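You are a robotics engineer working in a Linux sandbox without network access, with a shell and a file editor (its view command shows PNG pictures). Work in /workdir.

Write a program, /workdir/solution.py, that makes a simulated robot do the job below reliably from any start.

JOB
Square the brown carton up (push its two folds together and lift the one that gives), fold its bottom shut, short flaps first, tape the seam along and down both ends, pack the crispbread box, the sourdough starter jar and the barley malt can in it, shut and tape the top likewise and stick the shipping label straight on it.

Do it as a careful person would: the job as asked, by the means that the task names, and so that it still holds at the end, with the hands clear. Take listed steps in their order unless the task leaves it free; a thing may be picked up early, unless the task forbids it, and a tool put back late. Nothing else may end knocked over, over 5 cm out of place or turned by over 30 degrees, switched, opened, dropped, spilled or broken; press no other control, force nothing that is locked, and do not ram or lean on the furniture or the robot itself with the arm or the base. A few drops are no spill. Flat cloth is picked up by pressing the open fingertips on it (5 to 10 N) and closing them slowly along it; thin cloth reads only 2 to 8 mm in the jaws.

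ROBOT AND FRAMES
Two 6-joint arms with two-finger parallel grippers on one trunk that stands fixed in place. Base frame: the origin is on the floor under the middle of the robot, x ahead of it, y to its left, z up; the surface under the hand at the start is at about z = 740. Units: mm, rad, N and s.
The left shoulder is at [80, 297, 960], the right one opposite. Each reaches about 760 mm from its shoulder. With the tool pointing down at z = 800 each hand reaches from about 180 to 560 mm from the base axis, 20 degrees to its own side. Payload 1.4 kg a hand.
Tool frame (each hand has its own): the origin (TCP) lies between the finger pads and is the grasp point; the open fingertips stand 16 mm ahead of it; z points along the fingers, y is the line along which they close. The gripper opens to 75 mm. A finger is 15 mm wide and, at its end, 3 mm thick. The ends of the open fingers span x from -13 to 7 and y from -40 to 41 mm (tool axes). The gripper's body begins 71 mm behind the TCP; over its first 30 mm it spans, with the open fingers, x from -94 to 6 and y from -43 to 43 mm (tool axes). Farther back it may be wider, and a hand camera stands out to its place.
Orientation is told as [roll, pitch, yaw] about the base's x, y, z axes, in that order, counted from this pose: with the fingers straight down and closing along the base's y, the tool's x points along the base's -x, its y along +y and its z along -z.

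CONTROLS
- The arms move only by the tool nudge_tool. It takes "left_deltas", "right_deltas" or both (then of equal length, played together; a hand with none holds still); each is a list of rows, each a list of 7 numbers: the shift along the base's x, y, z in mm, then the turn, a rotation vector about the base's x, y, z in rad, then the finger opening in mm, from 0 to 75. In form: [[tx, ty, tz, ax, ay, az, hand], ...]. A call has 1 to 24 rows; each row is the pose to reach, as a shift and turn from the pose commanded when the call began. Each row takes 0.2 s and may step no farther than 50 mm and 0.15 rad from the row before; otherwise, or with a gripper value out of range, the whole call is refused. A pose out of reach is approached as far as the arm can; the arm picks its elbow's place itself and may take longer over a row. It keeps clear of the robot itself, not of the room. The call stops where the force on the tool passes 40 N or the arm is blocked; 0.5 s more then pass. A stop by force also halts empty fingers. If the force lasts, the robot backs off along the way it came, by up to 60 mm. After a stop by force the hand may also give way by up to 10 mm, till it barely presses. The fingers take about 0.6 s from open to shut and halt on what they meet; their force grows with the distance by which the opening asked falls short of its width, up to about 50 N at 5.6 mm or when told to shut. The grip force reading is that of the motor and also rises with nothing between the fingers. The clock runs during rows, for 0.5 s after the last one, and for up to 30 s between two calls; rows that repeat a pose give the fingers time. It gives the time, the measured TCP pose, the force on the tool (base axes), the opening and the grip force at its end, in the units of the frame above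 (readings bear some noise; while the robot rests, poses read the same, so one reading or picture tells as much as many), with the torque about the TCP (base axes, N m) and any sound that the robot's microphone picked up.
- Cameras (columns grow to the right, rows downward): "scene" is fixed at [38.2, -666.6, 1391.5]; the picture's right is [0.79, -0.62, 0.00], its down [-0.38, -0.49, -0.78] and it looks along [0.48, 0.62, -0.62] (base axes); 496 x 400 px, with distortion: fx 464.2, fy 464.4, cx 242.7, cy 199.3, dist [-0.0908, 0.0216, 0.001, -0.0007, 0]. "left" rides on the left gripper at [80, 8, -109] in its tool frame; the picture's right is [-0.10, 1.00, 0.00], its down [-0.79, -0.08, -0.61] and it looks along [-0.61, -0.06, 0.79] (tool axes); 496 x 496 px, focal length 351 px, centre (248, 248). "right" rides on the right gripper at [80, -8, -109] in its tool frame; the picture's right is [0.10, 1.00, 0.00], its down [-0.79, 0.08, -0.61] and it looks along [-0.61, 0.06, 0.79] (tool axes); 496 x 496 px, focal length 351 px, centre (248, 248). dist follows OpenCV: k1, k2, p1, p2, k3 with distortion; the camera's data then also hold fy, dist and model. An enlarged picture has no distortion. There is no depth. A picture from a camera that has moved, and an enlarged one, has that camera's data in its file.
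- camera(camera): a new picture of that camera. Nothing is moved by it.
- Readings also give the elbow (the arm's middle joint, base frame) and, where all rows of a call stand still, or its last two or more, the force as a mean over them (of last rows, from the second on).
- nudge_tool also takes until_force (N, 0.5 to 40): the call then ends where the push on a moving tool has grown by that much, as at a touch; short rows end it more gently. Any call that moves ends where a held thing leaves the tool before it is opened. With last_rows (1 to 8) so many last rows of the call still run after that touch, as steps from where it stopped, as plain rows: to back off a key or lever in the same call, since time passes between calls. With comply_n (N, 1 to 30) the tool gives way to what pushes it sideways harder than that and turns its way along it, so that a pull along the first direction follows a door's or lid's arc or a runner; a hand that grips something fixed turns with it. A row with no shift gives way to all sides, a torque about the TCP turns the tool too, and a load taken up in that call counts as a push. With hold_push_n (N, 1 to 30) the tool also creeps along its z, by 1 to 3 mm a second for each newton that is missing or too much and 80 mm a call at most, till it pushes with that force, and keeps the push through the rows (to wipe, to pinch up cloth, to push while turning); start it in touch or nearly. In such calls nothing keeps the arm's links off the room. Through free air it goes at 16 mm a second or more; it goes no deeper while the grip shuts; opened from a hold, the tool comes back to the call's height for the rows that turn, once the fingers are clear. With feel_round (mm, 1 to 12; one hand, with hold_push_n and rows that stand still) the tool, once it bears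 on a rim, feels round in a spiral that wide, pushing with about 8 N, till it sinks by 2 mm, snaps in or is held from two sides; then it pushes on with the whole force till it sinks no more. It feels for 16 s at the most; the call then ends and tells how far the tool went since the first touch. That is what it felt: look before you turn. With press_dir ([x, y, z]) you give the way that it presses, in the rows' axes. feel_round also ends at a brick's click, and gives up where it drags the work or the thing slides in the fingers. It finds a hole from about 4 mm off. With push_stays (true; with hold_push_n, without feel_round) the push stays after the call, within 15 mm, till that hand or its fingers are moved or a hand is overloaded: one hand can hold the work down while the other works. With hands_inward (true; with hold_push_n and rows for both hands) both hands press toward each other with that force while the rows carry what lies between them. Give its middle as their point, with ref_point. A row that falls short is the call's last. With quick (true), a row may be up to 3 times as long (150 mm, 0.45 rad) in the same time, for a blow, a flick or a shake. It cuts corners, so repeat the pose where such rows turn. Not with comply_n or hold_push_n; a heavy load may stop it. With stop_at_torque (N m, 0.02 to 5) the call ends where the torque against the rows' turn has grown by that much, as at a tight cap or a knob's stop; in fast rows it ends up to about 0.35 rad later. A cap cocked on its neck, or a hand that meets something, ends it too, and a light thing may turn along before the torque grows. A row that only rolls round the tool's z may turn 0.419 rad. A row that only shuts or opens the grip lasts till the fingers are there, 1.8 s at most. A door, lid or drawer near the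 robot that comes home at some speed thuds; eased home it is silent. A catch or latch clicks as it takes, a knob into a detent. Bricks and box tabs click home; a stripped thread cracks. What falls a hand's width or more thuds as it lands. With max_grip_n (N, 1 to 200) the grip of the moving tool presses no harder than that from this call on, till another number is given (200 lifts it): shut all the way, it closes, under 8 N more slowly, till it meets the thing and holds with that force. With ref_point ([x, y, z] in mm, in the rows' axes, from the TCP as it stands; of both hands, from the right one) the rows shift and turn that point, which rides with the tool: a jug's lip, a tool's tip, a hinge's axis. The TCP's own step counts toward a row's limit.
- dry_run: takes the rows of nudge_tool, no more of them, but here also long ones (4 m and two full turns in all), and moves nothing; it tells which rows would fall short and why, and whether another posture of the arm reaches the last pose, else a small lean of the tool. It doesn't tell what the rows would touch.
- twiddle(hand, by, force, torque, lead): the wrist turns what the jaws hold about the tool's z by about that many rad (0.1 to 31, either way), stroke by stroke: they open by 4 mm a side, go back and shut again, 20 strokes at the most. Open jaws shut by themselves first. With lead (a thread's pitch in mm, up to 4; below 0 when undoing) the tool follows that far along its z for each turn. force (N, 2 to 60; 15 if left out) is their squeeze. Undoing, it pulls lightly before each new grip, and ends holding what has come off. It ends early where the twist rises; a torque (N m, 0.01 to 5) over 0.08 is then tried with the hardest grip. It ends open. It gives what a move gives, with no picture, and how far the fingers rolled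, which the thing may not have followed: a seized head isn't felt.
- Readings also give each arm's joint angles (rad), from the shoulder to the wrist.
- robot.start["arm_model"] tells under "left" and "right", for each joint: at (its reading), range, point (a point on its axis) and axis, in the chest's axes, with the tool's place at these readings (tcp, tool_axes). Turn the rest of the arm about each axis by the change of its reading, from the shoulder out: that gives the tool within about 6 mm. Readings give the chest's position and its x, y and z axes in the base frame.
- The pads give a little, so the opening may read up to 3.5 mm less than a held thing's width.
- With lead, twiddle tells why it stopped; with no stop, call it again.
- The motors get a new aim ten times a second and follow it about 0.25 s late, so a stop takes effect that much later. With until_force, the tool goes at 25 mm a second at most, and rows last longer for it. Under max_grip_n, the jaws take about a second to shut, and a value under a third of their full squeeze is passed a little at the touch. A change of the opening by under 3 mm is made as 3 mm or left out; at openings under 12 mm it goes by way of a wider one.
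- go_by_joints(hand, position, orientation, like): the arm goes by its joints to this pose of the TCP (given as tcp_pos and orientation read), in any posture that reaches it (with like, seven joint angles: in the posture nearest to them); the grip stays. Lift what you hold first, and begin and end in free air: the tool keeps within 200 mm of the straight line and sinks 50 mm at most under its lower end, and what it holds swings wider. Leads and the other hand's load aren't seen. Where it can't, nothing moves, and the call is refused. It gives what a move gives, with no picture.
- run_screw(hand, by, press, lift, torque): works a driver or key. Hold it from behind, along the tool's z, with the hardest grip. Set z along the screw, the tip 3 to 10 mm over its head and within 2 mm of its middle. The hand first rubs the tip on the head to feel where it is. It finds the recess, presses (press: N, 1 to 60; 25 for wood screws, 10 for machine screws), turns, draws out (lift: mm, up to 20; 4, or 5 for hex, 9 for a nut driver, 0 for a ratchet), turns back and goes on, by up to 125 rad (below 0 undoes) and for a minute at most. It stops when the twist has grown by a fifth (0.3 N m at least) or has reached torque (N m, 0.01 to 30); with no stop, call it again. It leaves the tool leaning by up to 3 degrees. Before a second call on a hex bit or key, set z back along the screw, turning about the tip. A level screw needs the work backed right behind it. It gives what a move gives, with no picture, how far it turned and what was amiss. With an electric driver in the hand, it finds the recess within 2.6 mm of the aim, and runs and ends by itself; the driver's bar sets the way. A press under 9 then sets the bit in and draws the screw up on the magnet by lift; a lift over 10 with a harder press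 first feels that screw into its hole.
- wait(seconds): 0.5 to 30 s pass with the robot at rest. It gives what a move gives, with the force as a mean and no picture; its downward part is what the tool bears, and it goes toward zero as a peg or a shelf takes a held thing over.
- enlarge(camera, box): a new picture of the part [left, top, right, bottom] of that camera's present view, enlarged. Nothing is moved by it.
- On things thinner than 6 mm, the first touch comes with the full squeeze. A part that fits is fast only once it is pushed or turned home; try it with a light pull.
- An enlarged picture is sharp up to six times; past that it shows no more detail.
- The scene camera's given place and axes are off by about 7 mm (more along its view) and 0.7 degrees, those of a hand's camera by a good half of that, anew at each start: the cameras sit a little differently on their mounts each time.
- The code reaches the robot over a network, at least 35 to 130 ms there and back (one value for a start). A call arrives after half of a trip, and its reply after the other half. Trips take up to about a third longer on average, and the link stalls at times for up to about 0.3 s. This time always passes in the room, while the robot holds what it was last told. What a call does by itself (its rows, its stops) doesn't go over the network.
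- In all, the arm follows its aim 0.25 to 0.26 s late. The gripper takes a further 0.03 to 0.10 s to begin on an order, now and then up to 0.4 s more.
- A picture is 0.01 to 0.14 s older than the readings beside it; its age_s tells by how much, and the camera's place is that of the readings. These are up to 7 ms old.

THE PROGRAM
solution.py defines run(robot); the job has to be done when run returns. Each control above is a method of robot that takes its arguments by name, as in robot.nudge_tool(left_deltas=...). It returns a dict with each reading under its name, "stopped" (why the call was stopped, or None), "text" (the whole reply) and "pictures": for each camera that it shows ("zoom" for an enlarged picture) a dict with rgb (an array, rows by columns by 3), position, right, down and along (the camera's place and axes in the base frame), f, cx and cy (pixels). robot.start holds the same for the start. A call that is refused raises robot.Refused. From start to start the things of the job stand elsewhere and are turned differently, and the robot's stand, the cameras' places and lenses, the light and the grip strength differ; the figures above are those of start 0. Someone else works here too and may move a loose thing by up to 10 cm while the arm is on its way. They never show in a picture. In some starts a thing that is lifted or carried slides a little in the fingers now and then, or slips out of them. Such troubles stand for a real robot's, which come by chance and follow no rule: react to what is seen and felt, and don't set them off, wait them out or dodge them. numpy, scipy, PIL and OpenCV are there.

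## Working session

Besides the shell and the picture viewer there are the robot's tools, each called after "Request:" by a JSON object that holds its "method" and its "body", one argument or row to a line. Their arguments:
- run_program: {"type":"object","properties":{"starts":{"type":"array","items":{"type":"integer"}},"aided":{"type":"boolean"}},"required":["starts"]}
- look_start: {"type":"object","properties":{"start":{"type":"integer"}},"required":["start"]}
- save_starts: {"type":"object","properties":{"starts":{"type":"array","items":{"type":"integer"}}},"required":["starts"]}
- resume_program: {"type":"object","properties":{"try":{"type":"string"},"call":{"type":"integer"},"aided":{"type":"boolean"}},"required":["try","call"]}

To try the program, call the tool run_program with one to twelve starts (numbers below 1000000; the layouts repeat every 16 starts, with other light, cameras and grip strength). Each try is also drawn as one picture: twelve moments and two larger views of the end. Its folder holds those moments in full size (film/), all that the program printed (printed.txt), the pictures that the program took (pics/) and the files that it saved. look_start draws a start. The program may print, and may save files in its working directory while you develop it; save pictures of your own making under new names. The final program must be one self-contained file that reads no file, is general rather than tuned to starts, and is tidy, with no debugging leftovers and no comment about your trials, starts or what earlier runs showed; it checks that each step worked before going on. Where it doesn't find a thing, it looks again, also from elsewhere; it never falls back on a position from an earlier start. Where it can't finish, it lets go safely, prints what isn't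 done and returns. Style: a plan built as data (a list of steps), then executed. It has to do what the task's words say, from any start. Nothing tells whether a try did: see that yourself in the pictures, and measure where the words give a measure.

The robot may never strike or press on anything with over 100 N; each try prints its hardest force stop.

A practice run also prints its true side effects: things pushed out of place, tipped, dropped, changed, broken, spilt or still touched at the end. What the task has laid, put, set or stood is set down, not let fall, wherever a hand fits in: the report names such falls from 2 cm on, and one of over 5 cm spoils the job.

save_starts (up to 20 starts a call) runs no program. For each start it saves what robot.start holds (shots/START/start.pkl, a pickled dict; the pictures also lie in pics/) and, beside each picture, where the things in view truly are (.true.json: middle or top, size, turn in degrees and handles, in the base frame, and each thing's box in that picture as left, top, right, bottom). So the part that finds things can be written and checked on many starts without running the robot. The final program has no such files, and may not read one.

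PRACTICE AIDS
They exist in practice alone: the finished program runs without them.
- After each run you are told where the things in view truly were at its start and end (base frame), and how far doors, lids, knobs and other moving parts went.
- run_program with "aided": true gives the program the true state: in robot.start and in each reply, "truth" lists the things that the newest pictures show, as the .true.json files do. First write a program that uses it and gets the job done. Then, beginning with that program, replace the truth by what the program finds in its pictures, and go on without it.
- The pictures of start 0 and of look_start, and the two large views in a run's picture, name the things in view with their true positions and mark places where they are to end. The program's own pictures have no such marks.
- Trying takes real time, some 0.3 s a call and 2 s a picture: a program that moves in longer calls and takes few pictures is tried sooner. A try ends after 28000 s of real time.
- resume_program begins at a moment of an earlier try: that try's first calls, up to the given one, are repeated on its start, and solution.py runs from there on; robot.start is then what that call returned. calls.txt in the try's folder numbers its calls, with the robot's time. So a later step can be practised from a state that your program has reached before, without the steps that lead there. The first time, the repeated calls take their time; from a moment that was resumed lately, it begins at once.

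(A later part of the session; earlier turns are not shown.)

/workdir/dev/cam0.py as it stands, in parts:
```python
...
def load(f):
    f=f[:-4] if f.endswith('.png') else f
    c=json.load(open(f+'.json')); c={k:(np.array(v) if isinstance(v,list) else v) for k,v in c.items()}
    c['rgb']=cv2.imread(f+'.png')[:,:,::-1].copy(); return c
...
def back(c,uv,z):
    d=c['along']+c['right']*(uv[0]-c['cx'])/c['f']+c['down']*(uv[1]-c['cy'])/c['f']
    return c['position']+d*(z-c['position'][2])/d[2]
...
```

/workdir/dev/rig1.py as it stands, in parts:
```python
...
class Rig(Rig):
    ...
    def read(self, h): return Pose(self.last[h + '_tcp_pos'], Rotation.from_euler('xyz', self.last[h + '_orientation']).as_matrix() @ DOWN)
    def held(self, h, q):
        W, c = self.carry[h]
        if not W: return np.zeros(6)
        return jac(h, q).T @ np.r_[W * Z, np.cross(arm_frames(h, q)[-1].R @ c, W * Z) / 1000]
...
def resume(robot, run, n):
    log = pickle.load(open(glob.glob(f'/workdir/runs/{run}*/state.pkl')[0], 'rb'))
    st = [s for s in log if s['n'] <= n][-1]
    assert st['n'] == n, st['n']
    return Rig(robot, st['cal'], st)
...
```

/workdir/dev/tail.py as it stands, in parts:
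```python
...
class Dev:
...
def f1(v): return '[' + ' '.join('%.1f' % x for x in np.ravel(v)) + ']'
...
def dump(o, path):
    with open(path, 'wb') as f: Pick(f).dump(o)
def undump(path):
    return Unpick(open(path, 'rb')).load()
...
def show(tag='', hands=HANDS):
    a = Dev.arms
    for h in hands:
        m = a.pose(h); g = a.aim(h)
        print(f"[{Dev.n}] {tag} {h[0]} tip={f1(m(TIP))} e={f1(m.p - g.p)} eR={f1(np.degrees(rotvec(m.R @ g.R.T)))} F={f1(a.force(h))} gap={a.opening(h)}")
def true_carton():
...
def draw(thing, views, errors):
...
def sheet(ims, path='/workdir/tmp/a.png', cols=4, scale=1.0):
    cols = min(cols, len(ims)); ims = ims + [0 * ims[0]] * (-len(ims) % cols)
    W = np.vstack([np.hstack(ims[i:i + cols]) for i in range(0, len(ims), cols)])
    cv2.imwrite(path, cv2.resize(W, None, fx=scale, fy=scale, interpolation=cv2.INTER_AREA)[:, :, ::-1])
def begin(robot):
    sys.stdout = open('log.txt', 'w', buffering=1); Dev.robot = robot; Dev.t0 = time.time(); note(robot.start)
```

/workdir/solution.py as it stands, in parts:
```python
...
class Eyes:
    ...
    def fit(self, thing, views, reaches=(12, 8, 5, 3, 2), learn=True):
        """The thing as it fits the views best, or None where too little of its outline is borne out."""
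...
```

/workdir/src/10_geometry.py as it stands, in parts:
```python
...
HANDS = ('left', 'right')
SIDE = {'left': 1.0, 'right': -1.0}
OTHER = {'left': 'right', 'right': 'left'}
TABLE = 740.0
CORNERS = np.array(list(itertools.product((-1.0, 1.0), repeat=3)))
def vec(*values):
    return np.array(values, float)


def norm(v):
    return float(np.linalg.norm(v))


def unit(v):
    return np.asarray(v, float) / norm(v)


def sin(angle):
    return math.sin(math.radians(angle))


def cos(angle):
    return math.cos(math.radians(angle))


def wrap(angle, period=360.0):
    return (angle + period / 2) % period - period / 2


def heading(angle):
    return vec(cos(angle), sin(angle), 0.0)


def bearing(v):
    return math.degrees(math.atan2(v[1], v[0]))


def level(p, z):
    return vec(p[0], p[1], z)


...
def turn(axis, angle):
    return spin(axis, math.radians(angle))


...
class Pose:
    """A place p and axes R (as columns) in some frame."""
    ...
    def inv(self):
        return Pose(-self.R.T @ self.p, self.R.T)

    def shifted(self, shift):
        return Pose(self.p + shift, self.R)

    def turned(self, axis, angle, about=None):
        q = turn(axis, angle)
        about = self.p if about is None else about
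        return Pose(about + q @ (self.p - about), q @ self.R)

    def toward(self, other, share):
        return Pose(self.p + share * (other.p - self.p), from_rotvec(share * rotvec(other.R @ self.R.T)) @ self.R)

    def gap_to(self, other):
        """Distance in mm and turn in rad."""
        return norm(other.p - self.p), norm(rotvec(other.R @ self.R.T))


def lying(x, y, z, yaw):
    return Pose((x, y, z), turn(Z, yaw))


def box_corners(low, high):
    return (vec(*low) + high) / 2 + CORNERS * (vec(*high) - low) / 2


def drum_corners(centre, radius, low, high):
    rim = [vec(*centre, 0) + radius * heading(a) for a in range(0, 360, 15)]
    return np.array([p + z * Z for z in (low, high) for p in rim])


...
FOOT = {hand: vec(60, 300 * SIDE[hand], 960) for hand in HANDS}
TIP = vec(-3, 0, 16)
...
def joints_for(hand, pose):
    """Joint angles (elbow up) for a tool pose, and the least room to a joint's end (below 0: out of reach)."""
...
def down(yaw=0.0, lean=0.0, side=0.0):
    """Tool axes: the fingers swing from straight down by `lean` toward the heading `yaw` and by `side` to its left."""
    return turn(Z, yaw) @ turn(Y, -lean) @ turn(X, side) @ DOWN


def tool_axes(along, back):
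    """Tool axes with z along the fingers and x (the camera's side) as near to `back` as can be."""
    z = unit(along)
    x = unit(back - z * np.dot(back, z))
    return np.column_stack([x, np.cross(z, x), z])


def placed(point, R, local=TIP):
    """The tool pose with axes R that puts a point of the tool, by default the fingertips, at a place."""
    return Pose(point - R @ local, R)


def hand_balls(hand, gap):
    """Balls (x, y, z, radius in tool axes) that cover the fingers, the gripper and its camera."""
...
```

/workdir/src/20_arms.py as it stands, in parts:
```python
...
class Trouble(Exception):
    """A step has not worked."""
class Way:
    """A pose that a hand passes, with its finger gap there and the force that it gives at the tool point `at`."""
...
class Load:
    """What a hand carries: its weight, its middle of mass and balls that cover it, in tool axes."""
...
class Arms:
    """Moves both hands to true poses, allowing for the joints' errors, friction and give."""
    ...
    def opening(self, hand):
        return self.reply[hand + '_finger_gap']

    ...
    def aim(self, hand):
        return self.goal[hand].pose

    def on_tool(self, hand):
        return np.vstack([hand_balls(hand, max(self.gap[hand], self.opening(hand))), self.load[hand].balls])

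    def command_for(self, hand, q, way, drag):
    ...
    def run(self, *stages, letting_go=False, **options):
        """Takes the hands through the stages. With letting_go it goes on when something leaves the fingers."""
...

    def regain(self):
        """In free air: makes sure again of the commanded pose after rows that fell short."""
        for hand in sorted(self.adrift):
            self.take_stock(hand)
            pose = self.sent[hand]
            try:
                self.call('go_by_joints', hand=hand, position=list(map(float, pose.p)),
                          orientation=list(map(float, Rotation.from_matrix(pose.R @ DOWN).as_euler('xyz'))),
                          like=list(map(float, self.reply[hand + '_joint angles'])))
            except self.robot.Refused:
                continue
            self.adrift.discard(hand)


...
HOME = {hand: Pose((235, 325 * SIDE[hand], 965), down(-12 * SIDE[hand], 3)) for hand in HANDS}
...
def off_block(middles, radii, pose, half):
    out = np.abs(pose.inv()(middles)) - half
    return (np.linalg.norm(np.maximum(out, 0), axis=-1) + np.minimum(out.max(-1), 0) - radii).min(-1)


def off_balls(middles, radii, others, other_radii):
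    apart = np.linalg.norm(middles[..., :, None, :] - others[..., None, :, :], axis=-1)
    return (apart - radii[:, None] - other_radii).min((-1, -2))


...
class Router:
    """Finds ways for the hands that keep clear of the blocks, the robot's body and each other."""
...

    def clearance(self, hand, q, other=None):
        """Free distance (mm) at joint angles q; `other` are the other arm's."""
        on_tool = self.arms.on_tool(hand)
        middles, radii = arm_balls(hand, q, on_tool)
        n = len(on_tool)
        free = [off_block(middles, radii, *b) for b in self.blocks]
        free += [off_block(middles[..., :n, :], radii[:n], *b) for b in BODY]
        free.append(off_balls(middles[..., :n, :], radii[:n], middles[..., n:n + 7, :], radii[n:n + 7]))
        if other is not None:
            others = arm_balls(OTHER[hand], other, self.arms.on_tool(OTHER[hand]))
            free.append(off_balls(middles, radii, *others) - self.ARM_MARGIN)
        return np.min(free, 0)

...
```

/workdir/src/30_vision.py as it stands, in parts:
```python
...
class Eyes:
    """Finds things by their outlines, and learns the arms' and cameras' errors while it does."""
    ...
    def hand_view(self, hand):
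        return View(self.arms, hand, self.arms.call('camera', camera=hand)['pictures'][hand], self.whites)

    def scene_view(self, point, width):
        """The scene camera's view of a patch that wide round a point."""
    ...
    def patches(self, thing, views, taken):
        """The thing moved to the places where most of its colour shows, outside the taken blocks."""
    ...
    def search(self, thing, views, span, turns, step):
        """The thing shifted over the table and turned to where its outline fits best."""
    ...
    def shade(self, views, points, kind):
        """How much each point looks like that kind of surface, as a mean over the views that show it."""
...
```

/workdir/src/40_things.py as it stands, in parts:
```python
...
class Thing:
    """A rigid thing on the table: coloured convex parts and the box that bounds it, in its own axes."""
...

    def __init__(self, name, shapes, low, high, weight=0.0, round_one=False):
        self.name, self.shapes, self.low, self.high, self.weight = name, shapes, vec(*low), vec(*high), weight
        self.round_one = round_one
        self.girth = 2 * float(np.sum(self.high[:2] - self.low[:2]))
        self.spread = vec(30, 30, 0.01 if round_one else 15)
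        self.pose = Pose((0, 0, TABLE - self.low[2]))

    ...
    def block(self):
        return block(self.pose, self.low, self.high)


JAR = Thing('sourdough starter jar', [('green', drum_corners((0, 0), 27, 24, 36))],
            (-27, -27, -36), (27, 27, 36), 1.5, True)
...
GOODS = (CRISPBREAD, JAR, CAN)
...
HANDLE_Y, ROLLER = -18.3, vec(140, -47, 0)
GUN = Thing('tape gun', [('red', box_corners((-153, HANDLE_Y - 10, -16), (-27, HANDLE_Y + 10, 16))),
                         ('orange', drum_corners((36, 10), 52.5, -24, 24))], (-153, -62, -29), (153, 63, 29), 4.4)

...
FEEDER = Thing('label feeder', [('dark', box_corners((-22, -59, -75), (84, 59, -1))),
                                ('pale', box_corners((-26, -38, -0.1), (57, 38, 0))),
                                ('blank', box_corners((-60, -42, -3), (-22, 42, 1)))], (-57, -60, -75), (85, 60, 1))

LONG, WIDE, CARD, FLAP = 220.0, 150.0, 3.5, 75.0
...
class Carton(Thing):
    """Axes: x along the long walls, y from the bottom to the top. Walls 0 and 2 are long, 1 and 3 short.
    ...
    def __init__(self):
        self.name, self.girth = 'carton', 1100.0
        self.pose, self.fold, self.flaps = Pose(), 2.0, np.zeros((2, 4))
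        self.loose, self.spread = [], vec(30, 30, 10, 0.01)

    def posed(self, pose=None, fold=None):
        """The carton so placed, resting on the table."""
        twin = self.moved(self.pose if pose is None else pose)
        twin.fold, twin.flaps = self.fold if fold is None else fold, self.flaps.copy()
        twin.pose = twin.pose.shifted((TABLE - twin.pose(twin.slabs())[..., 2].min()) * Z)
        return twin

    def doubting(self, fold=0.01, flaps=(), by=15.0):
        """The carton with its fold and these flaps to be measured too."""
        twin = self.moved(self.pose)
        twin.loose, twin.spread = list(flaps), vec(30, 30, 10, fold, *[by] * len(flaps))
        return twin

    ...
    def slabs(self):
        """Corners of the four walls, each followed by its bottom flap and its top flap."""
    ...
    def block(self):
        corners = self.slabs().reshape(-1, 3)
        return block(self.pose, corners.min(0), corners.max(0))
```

View /workdir/tmp/a.png

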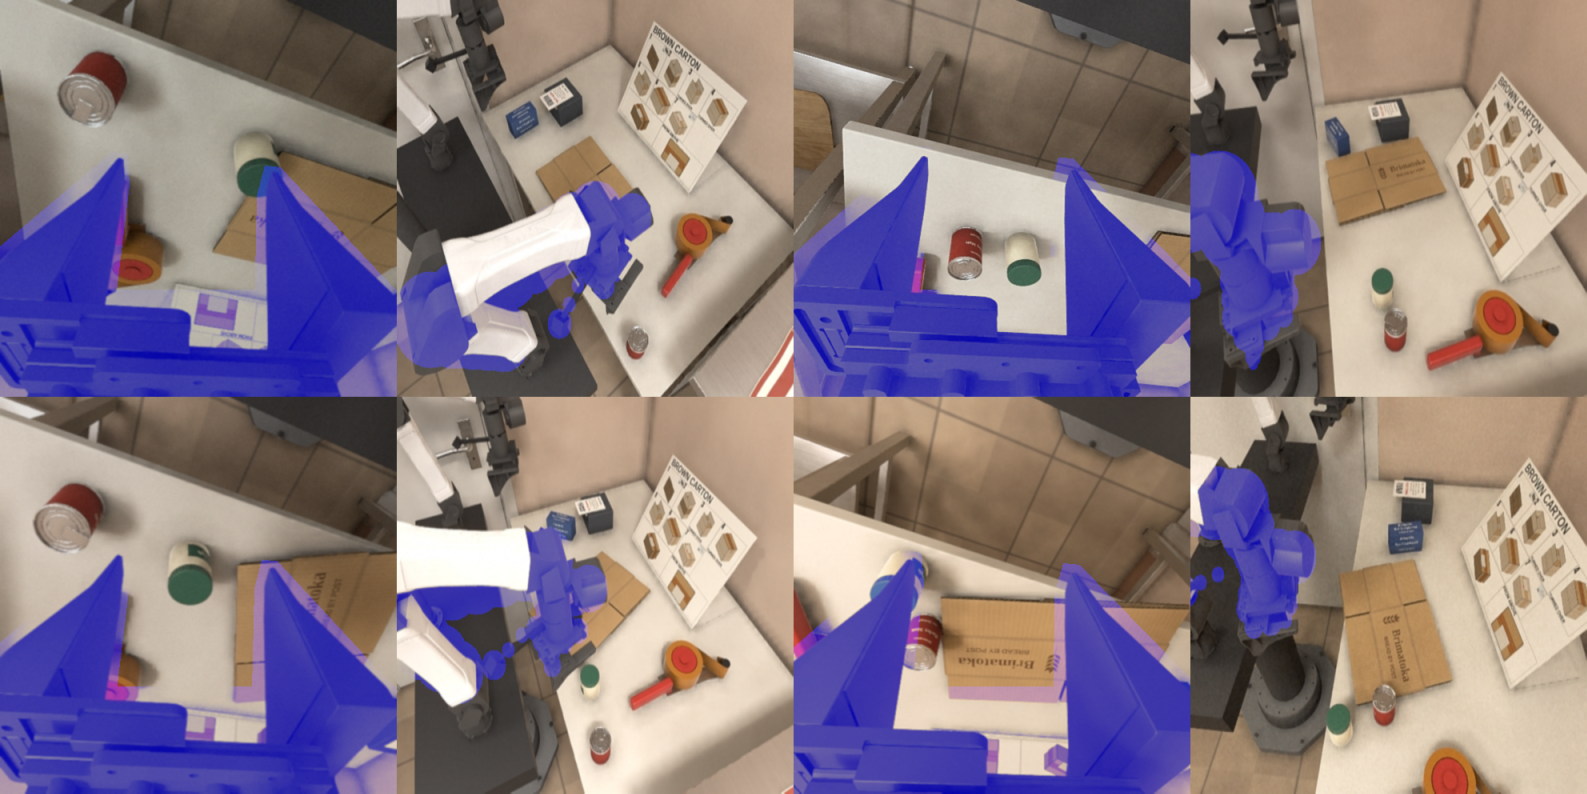

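```bash
cd /workdir; cat > src/50_bench.py <<'E'


# ---------------------------------------------------------------- the work bench

LOOKOUT = {hand: Pose((330, 290 * SIDE[hand], 1035), down(-3 * SIDE[hand], 20)) for hand in HANDS}
# Postures (x, y, z, yaw, lean, side, as for the left hand) from which the cameras show the arms' errors.
POSTURES = ((400, 150, 1020, -25, 16, 0), (430, 140, 900, -85, 5, 0), (440, 170, 930, 20, 5, -40),
            (330, 110, 880, -35, 35, 0), (470, 150, 900, -110, -5, 25))


def mirrored(x, y, z, yaw, lean, side):
    return {hand: Pose((x, y * s, z), down(yaw * s, lean, side * s)) for hand, s in SIDE.items()}


def still(stage):
    """The stage without its forces."""
    return {hand: Way(way.pose, way.gap, pace=way.pace) for hand, way in stage.items()}


class Bench:
    """What is known of the table and the things on it, with the means to look at them and to get about."""

    def __init__(self, robot):
        self.arms = Arms(robot)
        self.eyes = Eyes(self.arms)
        self.things = {}
        self.edge = self.ends = self.site = self.flat_site = self.gun_home = None
        self.held = {}
        self.packed = {}

    @property
    def carton(self):
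        return self.things['carton']

    def put(self, thing):
        self.things[thing.name] = thing
        return thing

    def blocks(self, without=()):
        """The table, what stands beside and behind it, and the things on it."""
        if self.ends is None:
            room = (((150, -900, 0), (1200, 900, 830)), ((0, 450, 0), (1200, 900, 2000)),
                    ((0, -900, 0), (1200, -450, 920)), ((620, -900, 0), (1200, 900, 1200)))
            return [block(Pose(), *corners) for corners in room]
        right, left = self.ends
        room = (((self.edge - 10, -900, 0), (1200, 900, TABLE - 10)), ((0, left + 110, 0), (1200, 1200, 2000)),
                ((0, -1200, 0), (1200, right - 100, 910)), ((max(650, self.edge + 370), -220, 0), (1200, 220, 1100)))
        return [block(Pose(), *corners) for corners in room] + \
            [part for name, thing in self.things.items() if name not in without for part in thing.blocks()]

    def ease(self, stages, without=()):
        """The least free distance (mm) that these stages leave, a joint near its end counting as little."""
        router, worst = Router(self.arms, self.blocks(without)), 60.0
        for stage in stages:
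            joints = {hand: joints_for(hand, way.pose) for hand, way in stage.items()}
            for hand, (q, room) in joints.items():
                other = joints[OTHER[hand]][0] if len(joints) == 2 else None
                worst = min(worst, 150 * room - 5)
                if room > 0:
                    worst = min(worst, router.clearance(hand, q, other, stage[hand].gap))
        return float(worst)

    def go(self, targets, pace=45.0):
        """Brings hands through free air to their targets, each a pose or a Way whose gap is set on arrival."""
        self.arms.regain()
        ways = {hand: target if isinstance(target, Way) else Way(target) for hand, target in targets.items()}
        stages = Router(self.arms, self.blocks()).stages({hand: way.pose for hand, way in ways.items()}, pace)
        self.arms.run(*stages, {hand: Way(way.pose, way.gap, rest=1) for hand, way in ways.items()})

    def watching(self, hand, point, distance, swings=(0, 20, -20, 40, -40)):
        """A free pose from which the hand's camera has a point well in view."""
        ways = []
        for rise in (50, 40, 62):
            for swing in swings:
                yaw = bearing(point - FOOT[hand]) - swing * SIDE[hand]
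                R = down(yaw, 70 - rise)
                eye = point + distance * (sin(rise) * Z - cos(rise) * heading(yaw))
                ways.append(Way(Pose(eye - R @ vec(80, 0, -109), R), 75))
                if self.ease([{hand: ways[-1]}]) > 25:
                    return ways[-1]
        return max(ways, key=lambda way: self.ease([{hand: way}]))

    def views(self, thing, hands):
        views = [self.eyes.hand_view(hand) for hand in hands]
        return views + [self.eyes.scene_view(thing.pose.p, 150 + thing.girth / 2.5)]

    def find(self, thing, views):
        """The thing wherever on the table these views show it, or None."""
        taken = [other.block() for name, other in self.things.items() if name != thing.name]
        taken.append(block(Pose(), (0, -900, 0), ((self.edge or 300) + 10, 900, 1000)))
        turns = [0] if thing.round_one else np.arange(0, thing.period, 8)
        best = None
        for guess in self.eyes.patches(thing, views, taken):
            guess = self.eyes.search(guess, views[:7], min(100.0, thing.girth / 7), turns, 9)
            found = self.eyes.fit(guess, views, (20, 14, 10, 7, 5, 3, 2), learn=False)
            if found and (best is None or found.match > best.match):
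                best = found
            if best and best.match > 0.65:
                break
        return best

    def measure(self, thing, views):
        """The thing where it was expected or near there, or None."""
        found = self.eyes.fit(thing, views, learn=False)
        if found is None or found.match < 0.65:
            turns = [0] if thing.round_one else np.arange(-40, 41, 8)
            other = self.eyes.fit(self.eyes.search(thing, views, 126, turns, 9), views, learn=False)
            if other and (found is None or other.match > found.match + 0.05):
                found = other
        return found and self.eyes.fit(found, views, (3, 2))

    def look(self, thing, hands=HANDS):
        """Measures a thing from where the hands are; if that fails, they look again from elsewhere."""
        found = self.measure(thing, self.views(thing, hands))
        free = [hand for hand in HANDS if hand not in self.held]
        for poses in (LOOKOUT, mirrored(*POSTURES[0]), HOME):
            if found is None:
                self.go({hand: Way(poses[hand], 75) for hand in free})
                views = [self.eyes.hand_view(hand) for hand in free] + [self.eyes.scene_view(vec(480, 0, TABLE), 1100)]
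                found = self.measure(thing, views) or self.find(thing, views)
        if found is None:
            raise Trouble(f'the {thing.name} is not to be seen')
        return self.put(found)

    def inspect(self, carton=None):
        """The free hands stand back and measure the carton."""
        carton = carton or self.carton
        self.put(carton)
        free = [hand for hand in HANDS if hand not in self.held]
        self.go({hand: self.watching(hand, carton.pose.p, 330) for hand in free})
        return self.look(carton, free)


def survey(bench):
    """Finds everything on the table, and the errors of the arms and cameras."""
    arms, eyes, views = bench.arms, bench.eyes, []
    bench.things, bench.ends = {}, None
    for poses in (LOOKOUT, HOME, *[mirrored(*posture) for posture in POSTURES]):
        bench.go({hand: Way(pose, 75) for hand, pose in poses.items()})
        views += [eyes.hand_view(hand) for hand in HANDS]
        if poses is HOME:
            views.append(eyes.scene_view(vec(480, 0, TABLE), 1100))
    bench.go(HOME)
    carton = None
    for guess in eyes.patches(Carton().posed(), views[:5], []):
        guess = eyes.search(guess, views[2:5], 96, np.arange(0, 180, 6), 12)
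        carton = eyes.fit(guess, views, (35, 25, 18, 12, 8, 5, 3, 2, 2), learn=False)
        if carton and carton.match > 0.65:
            break
    if not carton:
        raise Trouble('the flat carton is not to be seen')
    carton = eyes.fit(carton, views, (35, 25, 18, 12, 8, 5, 3, 2, 2)) or carton
    slots = np.array([(-35, side * y, 4.5) for side in (1, -1) for y in range(60, 120, 5)])
    poses = [carton.pose.turned(Z, angle) for angle in (0, 180)]
    bench.put(carton.posed(min(poses, key=lambda pose: np.nanmean(eyes.shade(views, pose(slots), 'light')))))
    lines = np.array([[(x, y, TABLE) for y in range(-400, 400, 10)] for x in range(170, 420, 5)])
    light = np.array([eyes.shade([view], lines, 'light') for view in views])
    steps = np.nanmean(np.abs(light[:, 2:] - light[:, :-2]).clip(0, 0.1), (0, 2))
    bench.edge = float(lines[1 + np.nanargmax(steps), 0, 0])
    for thing in (GUN, FEEDER, *GOODS):
        found = bench.find(thing, views)
        if found is None:
            raise Trouble(f'the {thing.name} is not to be seen')
        views.append(eyes.scene_view(found.pose.p, 150 + thing.girth / 4))
        bench.put(eyes.fit(found, views, (5, 3, 2)) or found)
    sides = np.concatenate([thing.footprint()[:, 1] for thing in bench.things.values()])
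    bench.ends = sides.min(), sides.max()
    bench.site = vec(max(450.0, bench.edge + 95), 0, TABLE)
    bench.gun_home = bench.things[GUN.name].pose
E
cat > src/60_goods.py <<'E'


# ---------------------------------------------------------------- taking and setting down

HOVER = 45.0


def backed_off(pose, distance=HOVER):
    return pose.shifted(-distance * pose.R[:, 2])


def hand_for(thing):
    return 'left' if thing.pose.p[1] > 0 else 'right'


def grips_on(thing, leans):
    """Tool poses, in the thing's axes, that take it by its top."""
    yaws, shifts = (range(0, 360, 20), (0,)) if thing.round_one else ((0, 180), (0, -22))
    return [Pose(shift * heading(yaw) + (thing.high[2] - 20) * Z, down(yaw, lean))
            for lean in leans for yaw in yaws for shift in shifts]


def grip_ease(bench, hand, thing, grip):
    pose = thing.pose * grip
    return bench.ease([{hand: Way(pose, 75)}, {hand: Way(backed_off(pose), 75)}], without=[thing.name])


def take(bench, hand, thing, grip, width, gap=75.0):
    """Closes the hand on a thing, after a last look from just above it."""
    arms = bench.arms
    for _ in range(4):
        bench.go({hand: Way(backed_off(thing.pose * grip), gap)})
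        seen = bench.look(thing, [hand])
        moved, thing = (seen.pose * grip).gap_to(backed_off(arms.aim(hand), -HOVER)), seen
        if moved[0] < 12 and moved[1] < 0.15:
            break
    else:
        raise Trouble(f'the {thing.name} does not stay put')
    if grip_ease(bench, hand, thing, grip) < -8 and thing.name != GUN.name:
        raise Trouble(f'there is no room for the fingers at the {thing.name}')
    pose = thing.pose * grip
    arms.run({hand: Way(backed_off(pose, HOVER - 12), pace=12)}, {hand: Way(pose, pace=10, rest=1)})
    arms.settle(hand)
    arms.grip(hand, 0, max_grip_n=thing.squeeze)
    if abs(arms.opening(hand) + 1.5 - width) > 7:
        raise Trouble(f'the fingers have missed the {thing.name}')
    bench.hold(hand, thing, arms.pose(hand).inv() * thing.pose)


def set_down(bench, hand, pose, gap=75.0, rise=30.0):
    """Lowers what the hand holds from just above that pose, opens the fingers and draws them back."""
    arms, thing = bench.arms, bench.held[hand]
    tool = pose * thing.pose.inv()
    arms.run({hand: Way(tool.shifted(rise / 3 * Z), pace=12)})
    arms.settle(hand, vec(1, 1, 0))
    arms.run({hand: Way(tool, force=-(1.5 + thing.weight) * Z, at=thing.pose.p, pace=4, rest=2)})
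    bench.release(hand, pose)
    arms.run({hand: Way(tool, gap, rest=3)}, letting_go=True)
    arms.run({hand: Way(backed_off(tool, HOVER + 10), pace=15)})


def move_aside(bench, thing, spot):
    hand = hand_for(thing)
    goals = [lying(*level(spot, thing.pose.p[2]), yaw)
             for yaw in (range(0, 360, 40) if thing.round_one else bearing(spot - FOOT[hand]) + vec(0, 180))]
    grips = sorted(grips_on(thing, (5, 20)), key=lambda grip: -min(25.0, grip_ease(bench, hand, thing, grip)))[:8]
    grip, goal = max(itertools.product(grips, goals), key=lambda pair: min(
        grip_ease(bench, hand, thing, pair[0]), grip_ease(bench, hand, thing.moved(pair[1]), pair[0]), 25.0)
        - 3 * pair[1].gap_to(thing.pose)[1])
    take(bench, hand, thing, grip, 2 * thing.high[1])
    bench.lift(hand, 22)
    bench.go({hand: goal.shifted(22 * Z) * bench.held[hand].pose.inv()}, pace=25)
    set_down(bench, hand, goal)
    bench.look(bench.things[thing.name], [hand])


def clear_place(bench):
    """Chooses where to square the carton up, and moves the goods out of the way of that work."""
    def rehearsal(site):
        stages, carton, track = [], bench.carton, [bench.carton]
        while not lies_ready(carton, site):
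            moves, cartons = flat_shift(carton, site)
            stages, carton, track = stages + moves, cartons[-1], track + cartons
        return stages + squaring(carton), track

    def merit(site):
        stages, track = rehearsal(site)
        rim = np.vstack([carton.footprint() for carton in track[3:]] + [level(site, TABLE + 5)])
        free = [off_block(rim, 0, *bench.things[name].block()) for name in (GUN.name, FEEDER.name)]
        free.append(bench.ease(stages, without=['carton'] + [good.name for good in GOODS]) + 10)
        return min(*free, 20.0) - 0.02 * abs(site[1] + 30)

    bench.flat_site = max((bench.site + y * Y for y in range(-110, 51, 20)), key=merit)
    stages, track = rehearsal(bench.flat_site)
    stages.append({'right': Way(bench.gun_home * GUN_GRIP['right'], 50)})
    balls = np.vstack([np.column_stack([way.pose(on_tool[:, :3]), on_tool[:, 3]]) for stage in stages
                       for hand, way in stage.items() for on_tool in [hand_balls(hand, 40)]])
    swept = [carton.block() for carton in track] + [block(Pose(bench.site), (-200, -220, 0), (200, 260, 200))]

    def freedom(thing, spots):
        others = [other.block() for name, other in bench.things.items() if name not in (thing.name, 'carton')]
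        middles, radii = spots[:, None] + thing.balls[:, :3] @ thing.pose.R.T, thing.balls[:, 3]
        return np.min([off_balls(middles, radii, balls[:, :3], balls[:, 3])]
                      + [off_block(middles, radii, *part) for part in swept], 0), \
            np.min([off_block(middles, radii, *part) for part in others], 0)

    for good in sorted(GOODS, key=lambda good: -abs(bench.things[good.name].pose.p[1])):
        thing = bench.things[good.name]
        hand, now = hand_for(thing), freedom(thing, thing.pose.p[None])[0][0]
        if now > 15:
            continue
        spots = np.array([(x, y, thing.pose.p[2]) for x in np.arange(bench.edge + thing.high[0] + 15, 540, 10)
                          for y in np.arange(bench.ends[0] + 25, bench.ends[1] - 20, 10) if y * SIDE[hand] > 0])
        work, neighbours = freedom(thing.moved(Pose(thing.pose.p)), spots)
        merits = np.minimum(np.minimum(work, 45), neighbours - 5) - 0.03 * np.linalg.norm(spots - thing.pose.p, axis=1)
        if work[np.argmax(merits)] > now + 10:
            move_aside(bench, thing, spots[np.argmax(merits)])
E
cat > src/70_carton.py <<'E'


# ---------------------------------------------------------------- squaring the carton up

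def leaning(hand, point, yaw, side, lean=8):
    """Tool axes that lean forward as far as it takes to reach a point with the fingertips."""
    while lean < 45 and joints_for(hand, placed(point, down(yaw, lean, side)))[1] < 0.25:
        lean += 4
    return down(yaw, lean, side)


def lies_ready(carton, site):
    return abs(wrap(carton.pose.yaw + 90)) < 7 and norm((carton.pose.p - site)[:2]) < 18


def flat_shift(carton, site):
    """Stages in which two fingertips take the flat carton by opposite edges toward the site, and its track."""
    askew = wrap(carton.pose.yaw + 90)
    if abs(askew) <= 45:
        across, angle = -185 * X, -askew
    else:
        across = max((125.6 * Y, -125.6 * Y, 185 * X, -185 * X), key=lambda v: (carton.pose.R @ unit(v))[1])
        slant = wrap(bearing(carton.pose.R @ across) - 90)
        angle = float(np.clip(math.copysign(36, askew) - askew, -54 - slant, 54 - slant))
    toward_robot = np.cross(Z, unit(across)) * min(max(carton.pose.p[0] - 430, 0), 35 if across[0] else 90)
    there = Pose(level(site, carton.pose.p[2]), carton.pose.R)
    poses = [carton.pose, carton.pose.toward(there, 0.5), there] + [there.turned(Z, angle * k / 4) for k in range(1, 5)]

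    def stage(pose, out, height, force, pace):
        ways = {}
        for hand, s in SIDE.items():
            inward = -s * pose.R @ unit(across)
            point = level(pose(s * across + toward_robot) - (2.5 + out) * inward, TABLE + 2 + height)
            R = leaning(hand, point, 0.6 * wrap(bearing(pose.R @ across) - 90), -12 * s)
            ways[hand] = Way(placed(point, R), 0, force * inward, pace=pace)
        return ways

    return [stage(poses[0], 14, 50, 0, 30), stage(poses[0], 14, 12, 0, 15), stage(poses[0], 12, 0, 0, 5),
            *[stage(pose, 0, 0, 5, 5 if pose is poses[0] else 9) for pose in poses],
            stage(poses[-1], 10, 2, 0, 5), stage(poses[-1], 16, 60, 0, 15)], [carton.moved(pose) for pose in poses]


def approach(bench, plan):
    """Brings the hands to the first stage of a plan made for the carton, and makes sure that it is still there."""
    for _ in range(4):
        carton = bench.carton
        stages = plan(carton)
        bench.go(stages[0])
        if bench.look(carton, list(stages[0])).pose.gap_to(carton.pose)[0] < 10:
            return plan(bench.carton)
    raise Trouble('the carton does not stay put')


def lay_ready(bench):
    """Slides the flat carton to the site, with a fold toward each hand."""
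    for _ in range(6):
        if lies_ready(bench.inspect(), bench.flat_site):
            return
        stages = approach(bench, lambda carton: flat_shift(carton, bench.flat_site)[0])
        bench.arms.run(*stages[:3])
        bench.arms.settle(*HANDS)
        bench.arms.run(*stages[3:])
        bench.put(flat_shift(bench.carton, bench.flat_site)[1][-1])
    raise Trouble('the flat carton does not come round')


HOOK_GAP = 40.0


def squaring(carton):
    """Stages: the left fingertips stop one fold, the right ones push the other, lift it and bend it over."""
    along, middle = heading(carton.pose.yaw), level(carton.pose.p, TABLE)
    axes = {'left': down(carton.pose.yaw + 90, 20, -25), 'right': down(carton.pose.yaw + 90, 8, 30)}
    lower, upper = TIP - HOOK_GAP / 2 * Y, TIP + HOOK_GAP / 2 * Y

    def stop(out, height, force=0.0, pace=5):
        return Way(placed(middle - (190 + out) * along + height * Z, axes['left']), 0, force * along, pace=pace)

    def prise(out, height, force=0.0, pace=4):
        return Way(placed(middle + (185 + out) * along + height * Z, axes['right'], lower), HOOK_GAP,
                   force * (0.02 * Z - along), lower, pace)

    def hook(fold, force=0.0, weight=0.0, above=0.0, pace=6):
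        slope = (HOOK_GAP / 2 - CARD * (1 + cos(fold))) / sin(min(fold, 115))
        inset = np.clip(HOOK_GAP * sin(60) + slope * cos(fold) - CARD * sin(fold), 20, HOOK_GAP / sin(60) - 3)
        point = middle + (35 + WIDE * cos(fold) - inset) * along + (2 * CARD + WIDE * sin(fold) + above) * Z
        return Way(placed(point, axes['right'], upper), HOOK_GAP, -force * along - weight * Z, upper, pace)

    stages = [{'left': stop(6, 50), 'right': prise(16, 50)}, {'left': stop(4, 14, pace=15), 'right': prise(15, 18, pace=15)},
              {'left': stop(0, 2), 'right': prise(14, 7)}, {'left': stop(0, 2), 'right': prise(-10, 9)},
              {'left': stop(0, 2, 30), 'right': prise(-10, 9, 30)},
              {'left': stop(0, 2, 30), 'right': prise(-10, 30, 30, 2)}]
    stages += [{'left': stop(0, 2, force), 'right': hook(fold, force, weight)}
               for fold, force, weight in ((20, 14, 0), (30, 8, 1), (45, 5, 2), (60, 4, 3), (75, 3, 4), (88, 3, 5))]
    stages += [{'left': stop(25, 25, pace=10)}, {'left': stop(25, 150, pace=30)}]
    stages += [{'right': hook(fold, 1, 4, pace=7)} for fold in (100, 112, 124, 136)]
    stages += [{'right': hook(fold, above=above, pace=8)} for fold, above in ((125, 4), (112, 5), (100, 5), (92, 20), (82, 50))]
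    return stages


def square_up(bench):
    arms = bench.arms
    stages = approach(bench, squaring)
    flat = bench.carton
    arms.run(*stages[:3])
    arms.settle(*HANDS)
    arms.run(*stages[3:5], {hand: Way(way.pose, way.gap, way.force, way.at, rest=4) for hand, way in stages[4].items()})
    arms.run(stages[5])
    arms.run(*stages[6:])
    tube = bench.inspect(flat.posed(flat.pose.shifted(-WIDE / 2 * flat.pose.R[:, 0]), 90).doubting(fold=15))
    if abs(tube.fold - 90) > 10:
        raise Trouble('the carton is not square')


# ---------------------------------------------------------------- turning it between two fingertips

def sides_of(carton, axis):
    """The direction, in the carton's axes, of the wall on the left, and that wall's distance from the middle."""
    left = axis * np.sign((carton.pose.R @ axis)[1])
    return left, (LONG if axis[0] else WIDE) / 2 + CARD


def rolling(carton, axis, way, contact, goal):
    """Stages that roll the carton a quarter turn away from the robot (way 1) or toward it (-1), and its last pose.

    The fingertips press the walls across `axis`, at `contact`: so far ahead of the middle and so far above it.
    """
    left, half = sides_of(carton, axis)
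    ahead = unit(np.cross(carton.pose.R @ left, Z))
    corners = carton.pose(carton.slabs().reshape(-1, 3))
    pivot = level(carton.pose.p + way * ahead * np.max((corners - carton.pose.p) @ (way * ahead)), TABLE)
    point = carton.pose.inv()(carton.pose.p + contact[0] * ahead + contact[1] * Z)
    straight = carton.pose.turned(Z, -bearing(ahead), pivot)
    drift = level(goal - straight.turned(Y, 90 * way, pivot).p, 0)

    def pose_at(angle, lift):
        share = min(1.0, angle / 50)
        pose = carton.pose.turned(np.cross(Z, ahead), angle * way, pivot).turned(Z, -share * bearing(ahead), pivot)
        return pose.shifted(share * drift + lift * Z)

    def stage(angle, lift, out, squeeze, weight, pace):
        pose, ways = pose_at(angle, lift), {}
        for hand, s in SIDE.items():
            inward = -s * pose.R @ left
            R = down(bearing(pose.R @ left) - 90, 15 + way * (25 - min(angle, 50)), -35 * s)
            ways[hand] = Way(placed(pose(point) - (half + out) * inward, R), 0, squeeze * inward - weight * Z, pace=pace)
        return ways

    stages = [stage(0, 15, 30, 0, 0, 30), stage(0, 0, 12, 0, 0, 12), stage(0, 0, 0, 5, 0, 4)]
    stages += [stage(angle, lift, 0, 5, 0, 12) for angle, lift in ((10, 6), (25, 12), (40, 17), (50, 17))]
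    stages += [stage(angle, 0, 0, 5, 1.5, 6) for angle in (60, 70, 80, 90)]
    return stages + [stage(90, 0, 8, 0, 0, 4), stage(90, 5, 35, 0, 0, 12)], pose_at(90, 0)


def roll_over(bench, axis, way, contact, shift):
    """Rolls the carton a quarter turn."""
    goal = bench.site + shift
    stages = approach(bench, lambda carton: rolling(carton, axis, way, contact, goal)[0])
    bench.arms.run(*stages)
    bench.inspect(bench.carton.posed(rolling(bench.carton, axis, way, contact, goal)[1]).doubting(fold=5))
E
cat > src/80_tape.py <<'E'


# ---------------------------------------------------------------- the tape gun

GUN_GRIP = {'right': Pose((-100, HANDLE_Y, 2), tool_axes(vec(sin(35), 0, -cos(35)), -X)),
            'left': Pose((-45, HANDLE_Y, 0), tool_axes(vec(sin(10), 0, cos(10)), X))}
E
cat > src/90_plan.py <<'E'


# ---------------------------------------------------------------- the plan

PLAN = [
    ('find the things', survey, {}),
    ('clear a place for the carton', clear_place, {}),
    ('lay the carton ready', lay_ready, {}),
    ('square the carton up', square_up, {}),
    ('stand it bottom up', roll_over, dict(axis=X, way=1, contact=(-35, 0), shift=0 * X)),
]
E
python3 - <<'E'
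s=open('/workdir/src/40_things.py').read()
s=s.replace('''    def __init__(self, name, shapes, low, high, weight=0.0, round_one=False):
        self.name, self.shapes, self.low, self.high, self.weight = name, shapes, vec(*low), vec(*high), weight
        self.round_one = round_one
''','''    def __init__(self, name, shapes, low, high, period, balls=(), weight=0.0, squeeze=20):
        self.name, self.shapes, self.low, self.high = name, shapes, vec(*low), vec(*high)
        self.period, self.round_one = period, period == 0
        self.balls, self.weight, self.squeeze = np.array(balls, float), weight, squeeze
''').replace("0.01 if round_one else 15","0.01 if self.round_one else 15")
a=s.index("JAR = Thing"); b=s.index("GOODS =")
s=s[:a].rstrip()+'''

    def blocks(self):
        return [self.block()]

    def footprint(self):
        """Points round the box that bounds it, just above the table."""
        pose, half = self.block()
        corners = pose(CORNERS * half)
        return np.array([level(a + share * (b - a), TABLE + 5) for a, b in itertools.combinations(corners, 2)
                         for share in (0, 0.25, 0.5, 0.75, 1)])


JAR = Thing('sourdough starter jar', [('green', drum_corners((0, 0), 27, 24, 36))],
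            (-27, -27, -36), (27, 27, 36), 0, [(0, 0, z, 29) for z in (-12, 14)], 1.5)
CAN = Thing('barley malt can', [('red', drum_corners((0, 0), 26, -33, 33)), ('blank', drum_corners((0, 0), 28, 33, 41))],
            (-26, -26, -35), (26, 26, 35), 0, [(0, 0, z, 28) for z in (-12, 14)], 1.5)
CRISPBREAD = Thing('crispbread box', [('blue', box_corners((-55, -24, -33), (55, 24, 33)))],
                   (-55, -24, -33), (55, 24, 33), 180, [(x, 0, z, 28) for x in (-33, 0, 33) for z in (-11, 13)], 1.0)
'''+s[b:]
s=s.replace('''-24, 24))], (-153, -62, -29), (153, 63, 29), 4.4)''','''-24, 24))], (-153, -62, -29), (153, 63, 29), 360,
            [(x, HANDLE_Y, 0, 19) for x in range(-137, -20, 28)] + [(36, 10, 0, 57), (95, -25, 0, 30), (132, -40, 0, 27)],
            4.4, 200)''')
s=s.replace("(-57, -60, -75), (85, 60, 1))","(-57, -60, -75), (85, 60, 1), 360)")
s=s.replace("        self.name, self.girth = 'carton', 1100.0\n","        self.name, self.girth, self.period, self.round_one = 'carton', 1100.0, 360, False\n")
s=s.rstrip()+'''

    def blocks(self):
        """One block for each wall and flap."""
        parts = []
        for corners in self.pose(self.slabs()):
            sides = corners[[4, 2, 1]] - corners[0]
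            sizes = np.linalg.norm(sides, axis=1)
            parts.append((Pose(corners.mean(0), sides.T / sizes), sizes / 2))
        return parts
'''
open('/workdir/src/40_things.py','w').write(s)
s=open('/workdir/src/20_arms.py').read()
s=s.replace('''    def on_tool(self, hand):
        return np.vstack([hand_balls(hand, max(self.gap[hand], self.opening(hand))), self.load[hand].balls])
''','''    def on_tool(self, hand, gap=None):
        gap = max(self.gap[hand], self.opening(hand)) if gap is None else gap
        return np.vstack([hand_balls(hand, gap), self.load[hand].balls])
''')
s=s.replace('''    def clearance(self, hand, q, other=None):''','''    def clearance(self, hand, q, other=None, gap=None):''').replace("        on_tool = self.arms.on_tool(hand)\n        middles","        on_tool = self.arms.on_tool(hand, gap)\n        middles")
s=s.replace('''    def regain(self):''','''    def settle(self, *hands):
        pass

    def regain(self):''')
open('/workdir/src/20_arms.py','w').write(s)
s=open('/workdir/src/50_bench.py').read()
s=s.replace('''    def blocks(self, without=()):''','''    def hold(self, hand, thing, pose):
        """The hand has the thing, at that pose in tool axes."""
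        self.things.pop(thing.name, None)
        self.held[hand] = thing.moved(pose)
        balls = np.column_stack([pose(thing.balls[:, :3]), thing.balls[:, 3]])
        self.arms.load[hand] = Load(thing.weight, pose(20 * X if thing.name == GUN.name else 0 * X), balls)

    def release(self, hand, pose=None):
        thing = self.held.pop(hand)
        self.arms.load[hand] = Load()
        if pose is not None:
            self.put(thing.moved(pose))

    def lift(self, hand, height):
        self.arms.run({hand: Way(self.arms.aim(hand).shifted(height * Z), pace=8)})

    def blocks(self, without=()):''')
open('/workdir/src/50_bench.py','w').write(s)
s=open('/workdir/src/60_goods.py').read()
s=s.replace("arms.settle(hand, vec(1, 1, 0))","arms.settle(hand)")
open('/workdir/src/60_goods.py','w').write(s)
E
```

```text
(no output)
```

```bash
cd /workdir; cat >> dev/tail.py <<'E'
Dev.split = False; Dev.sheets = True; Dev.mock = False
def truth_line(th):
    if th.name == 'carton':
        T = true_carton(); s = f"carton {f1(th.pose.p)} yaw {th.pose.yaw:.1f} fold {th.fold:.0f} flaps {th.flaps.round().astype(int).tolist()}"
        if T: s += f" | err {f1(th.pose.p - T[0].p)} {np.degrees(th.pose.gap_to(T[0])[1]):.1f}deg fold {T[1]:.0f} " + ' '.join(f"{''.join(w[0] for w in k.split()[:2])}={t['now']:.0f}{'' if k in Dev.seen else '?'}" for k, t in sorted(Dev.truth.items()) if 'now' in t and 'flap' in k and abs(t['now']) > 3)
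        return s
    k = {'tape gun': 'red tape gun', 'label feeder': 'shipping label'}.get(th.name, th.name); t = Dev.truth.get(k)
    return f"{th.name} {f1(th.pose.p)} yaw {th.pose.yaw:.1f}" + (f" | err {f1(th.pose.p - t['centre'])} yaw {t.get('yaw')} tilt {t.get('tilt')}{'' if k in Dev.seen else ' (old)'}" if t else '')
_measure = Bench.measure
def measure(self, thing, views, *a, **k):
    r = _measure(self, thing, views, *a, **k)
    print(f'[{Dev.n}] see', (truth_line(r) + f' m={r.match:.2f} moved {r.pose.gap_to(thing.pose)[0]:.0f}') if r else f'{thing.name} NOT FOUND; expected ' + truth_line(thing))
    if Dev.sheets: sheet(draw(r or thing, views, self.arms.errors), f'see{Dev.n:03d}.jpg', scale=0.8)
    return r
Bench.measure = measure
_run = Arms.run
def run_stages(self, *stages, **k):
    contact = any(norm(w.force) > 0 for s in stages for w in s.values())
    if Dev.split and contact and len(stages) > 1:
        for s in stages: _run(self, s, **k); show('', list(s))
    else:
        try: _run(self, *stages, **k)
        finally:
            if not Dev.mock and (contact or Dev.split or len(stages) < 4): show('', [h for h in HANDS if any(h in s for s in stages)])
Arms.run = run_stages
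def dev_plan(robot, resume=None, stop=99, plan=None):
    begin(robot); first = 0
    if resume:
        first = resume[1]; bench, Dev.n, Dev.truth = undump(glob.glob(f'/workdir/runs/{resume[0]}*/step{first}.pkl')[0]); Dev.arms = bench.arms
        for name in ('least_match',): pass
    else: bench = Bench(robot); Dev.arms = bench.arms
    plan = plan or PLAN
    for k in range(first, min(stop, len(plan)) + 1):
        bench.arms.reply = {a: b for a, b in bench.arms.reply.items() if a != 'pictures'}
        dump((bench, Dev.n, Dev.truth), f'step{k}.pkl')
        print(f"== step {k} after call {Dev.n} clock {bench.arms.reply['clock']} real {time.time() - Dev.t0:.0f}", plan[k][0] if k < len(plan) else 'END')
        if k == min(stop, len(plan)): break
        try: plan[k][1](bench, **plan[k][2])
        except Exception: print(traceback.format_exc()[-900:]); break
        if k == 0:
            print('edge', bench.edge, 'ends', f1(bench.ends))
            for th in bench.things.values(): print('  ', truth_line(th), 'm=%.2f' % th.match)
    return bench
E
cat > dev/exp.py <<'E'
def run(robot):
    dev_plan(robot)
E
cat > dev/l <<'E'
#!/bin/bash
# l [run-prefix] : print logs
cd /workdir/runs; r=${1:-$(ls | tail -1 | cut -c1-3)}; for d in ${r}*; do echo "#### $d"; cat $d/log.txt | cut -c1-${W:-210}; done
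E
dev/build
```

```text
1609 lines
```

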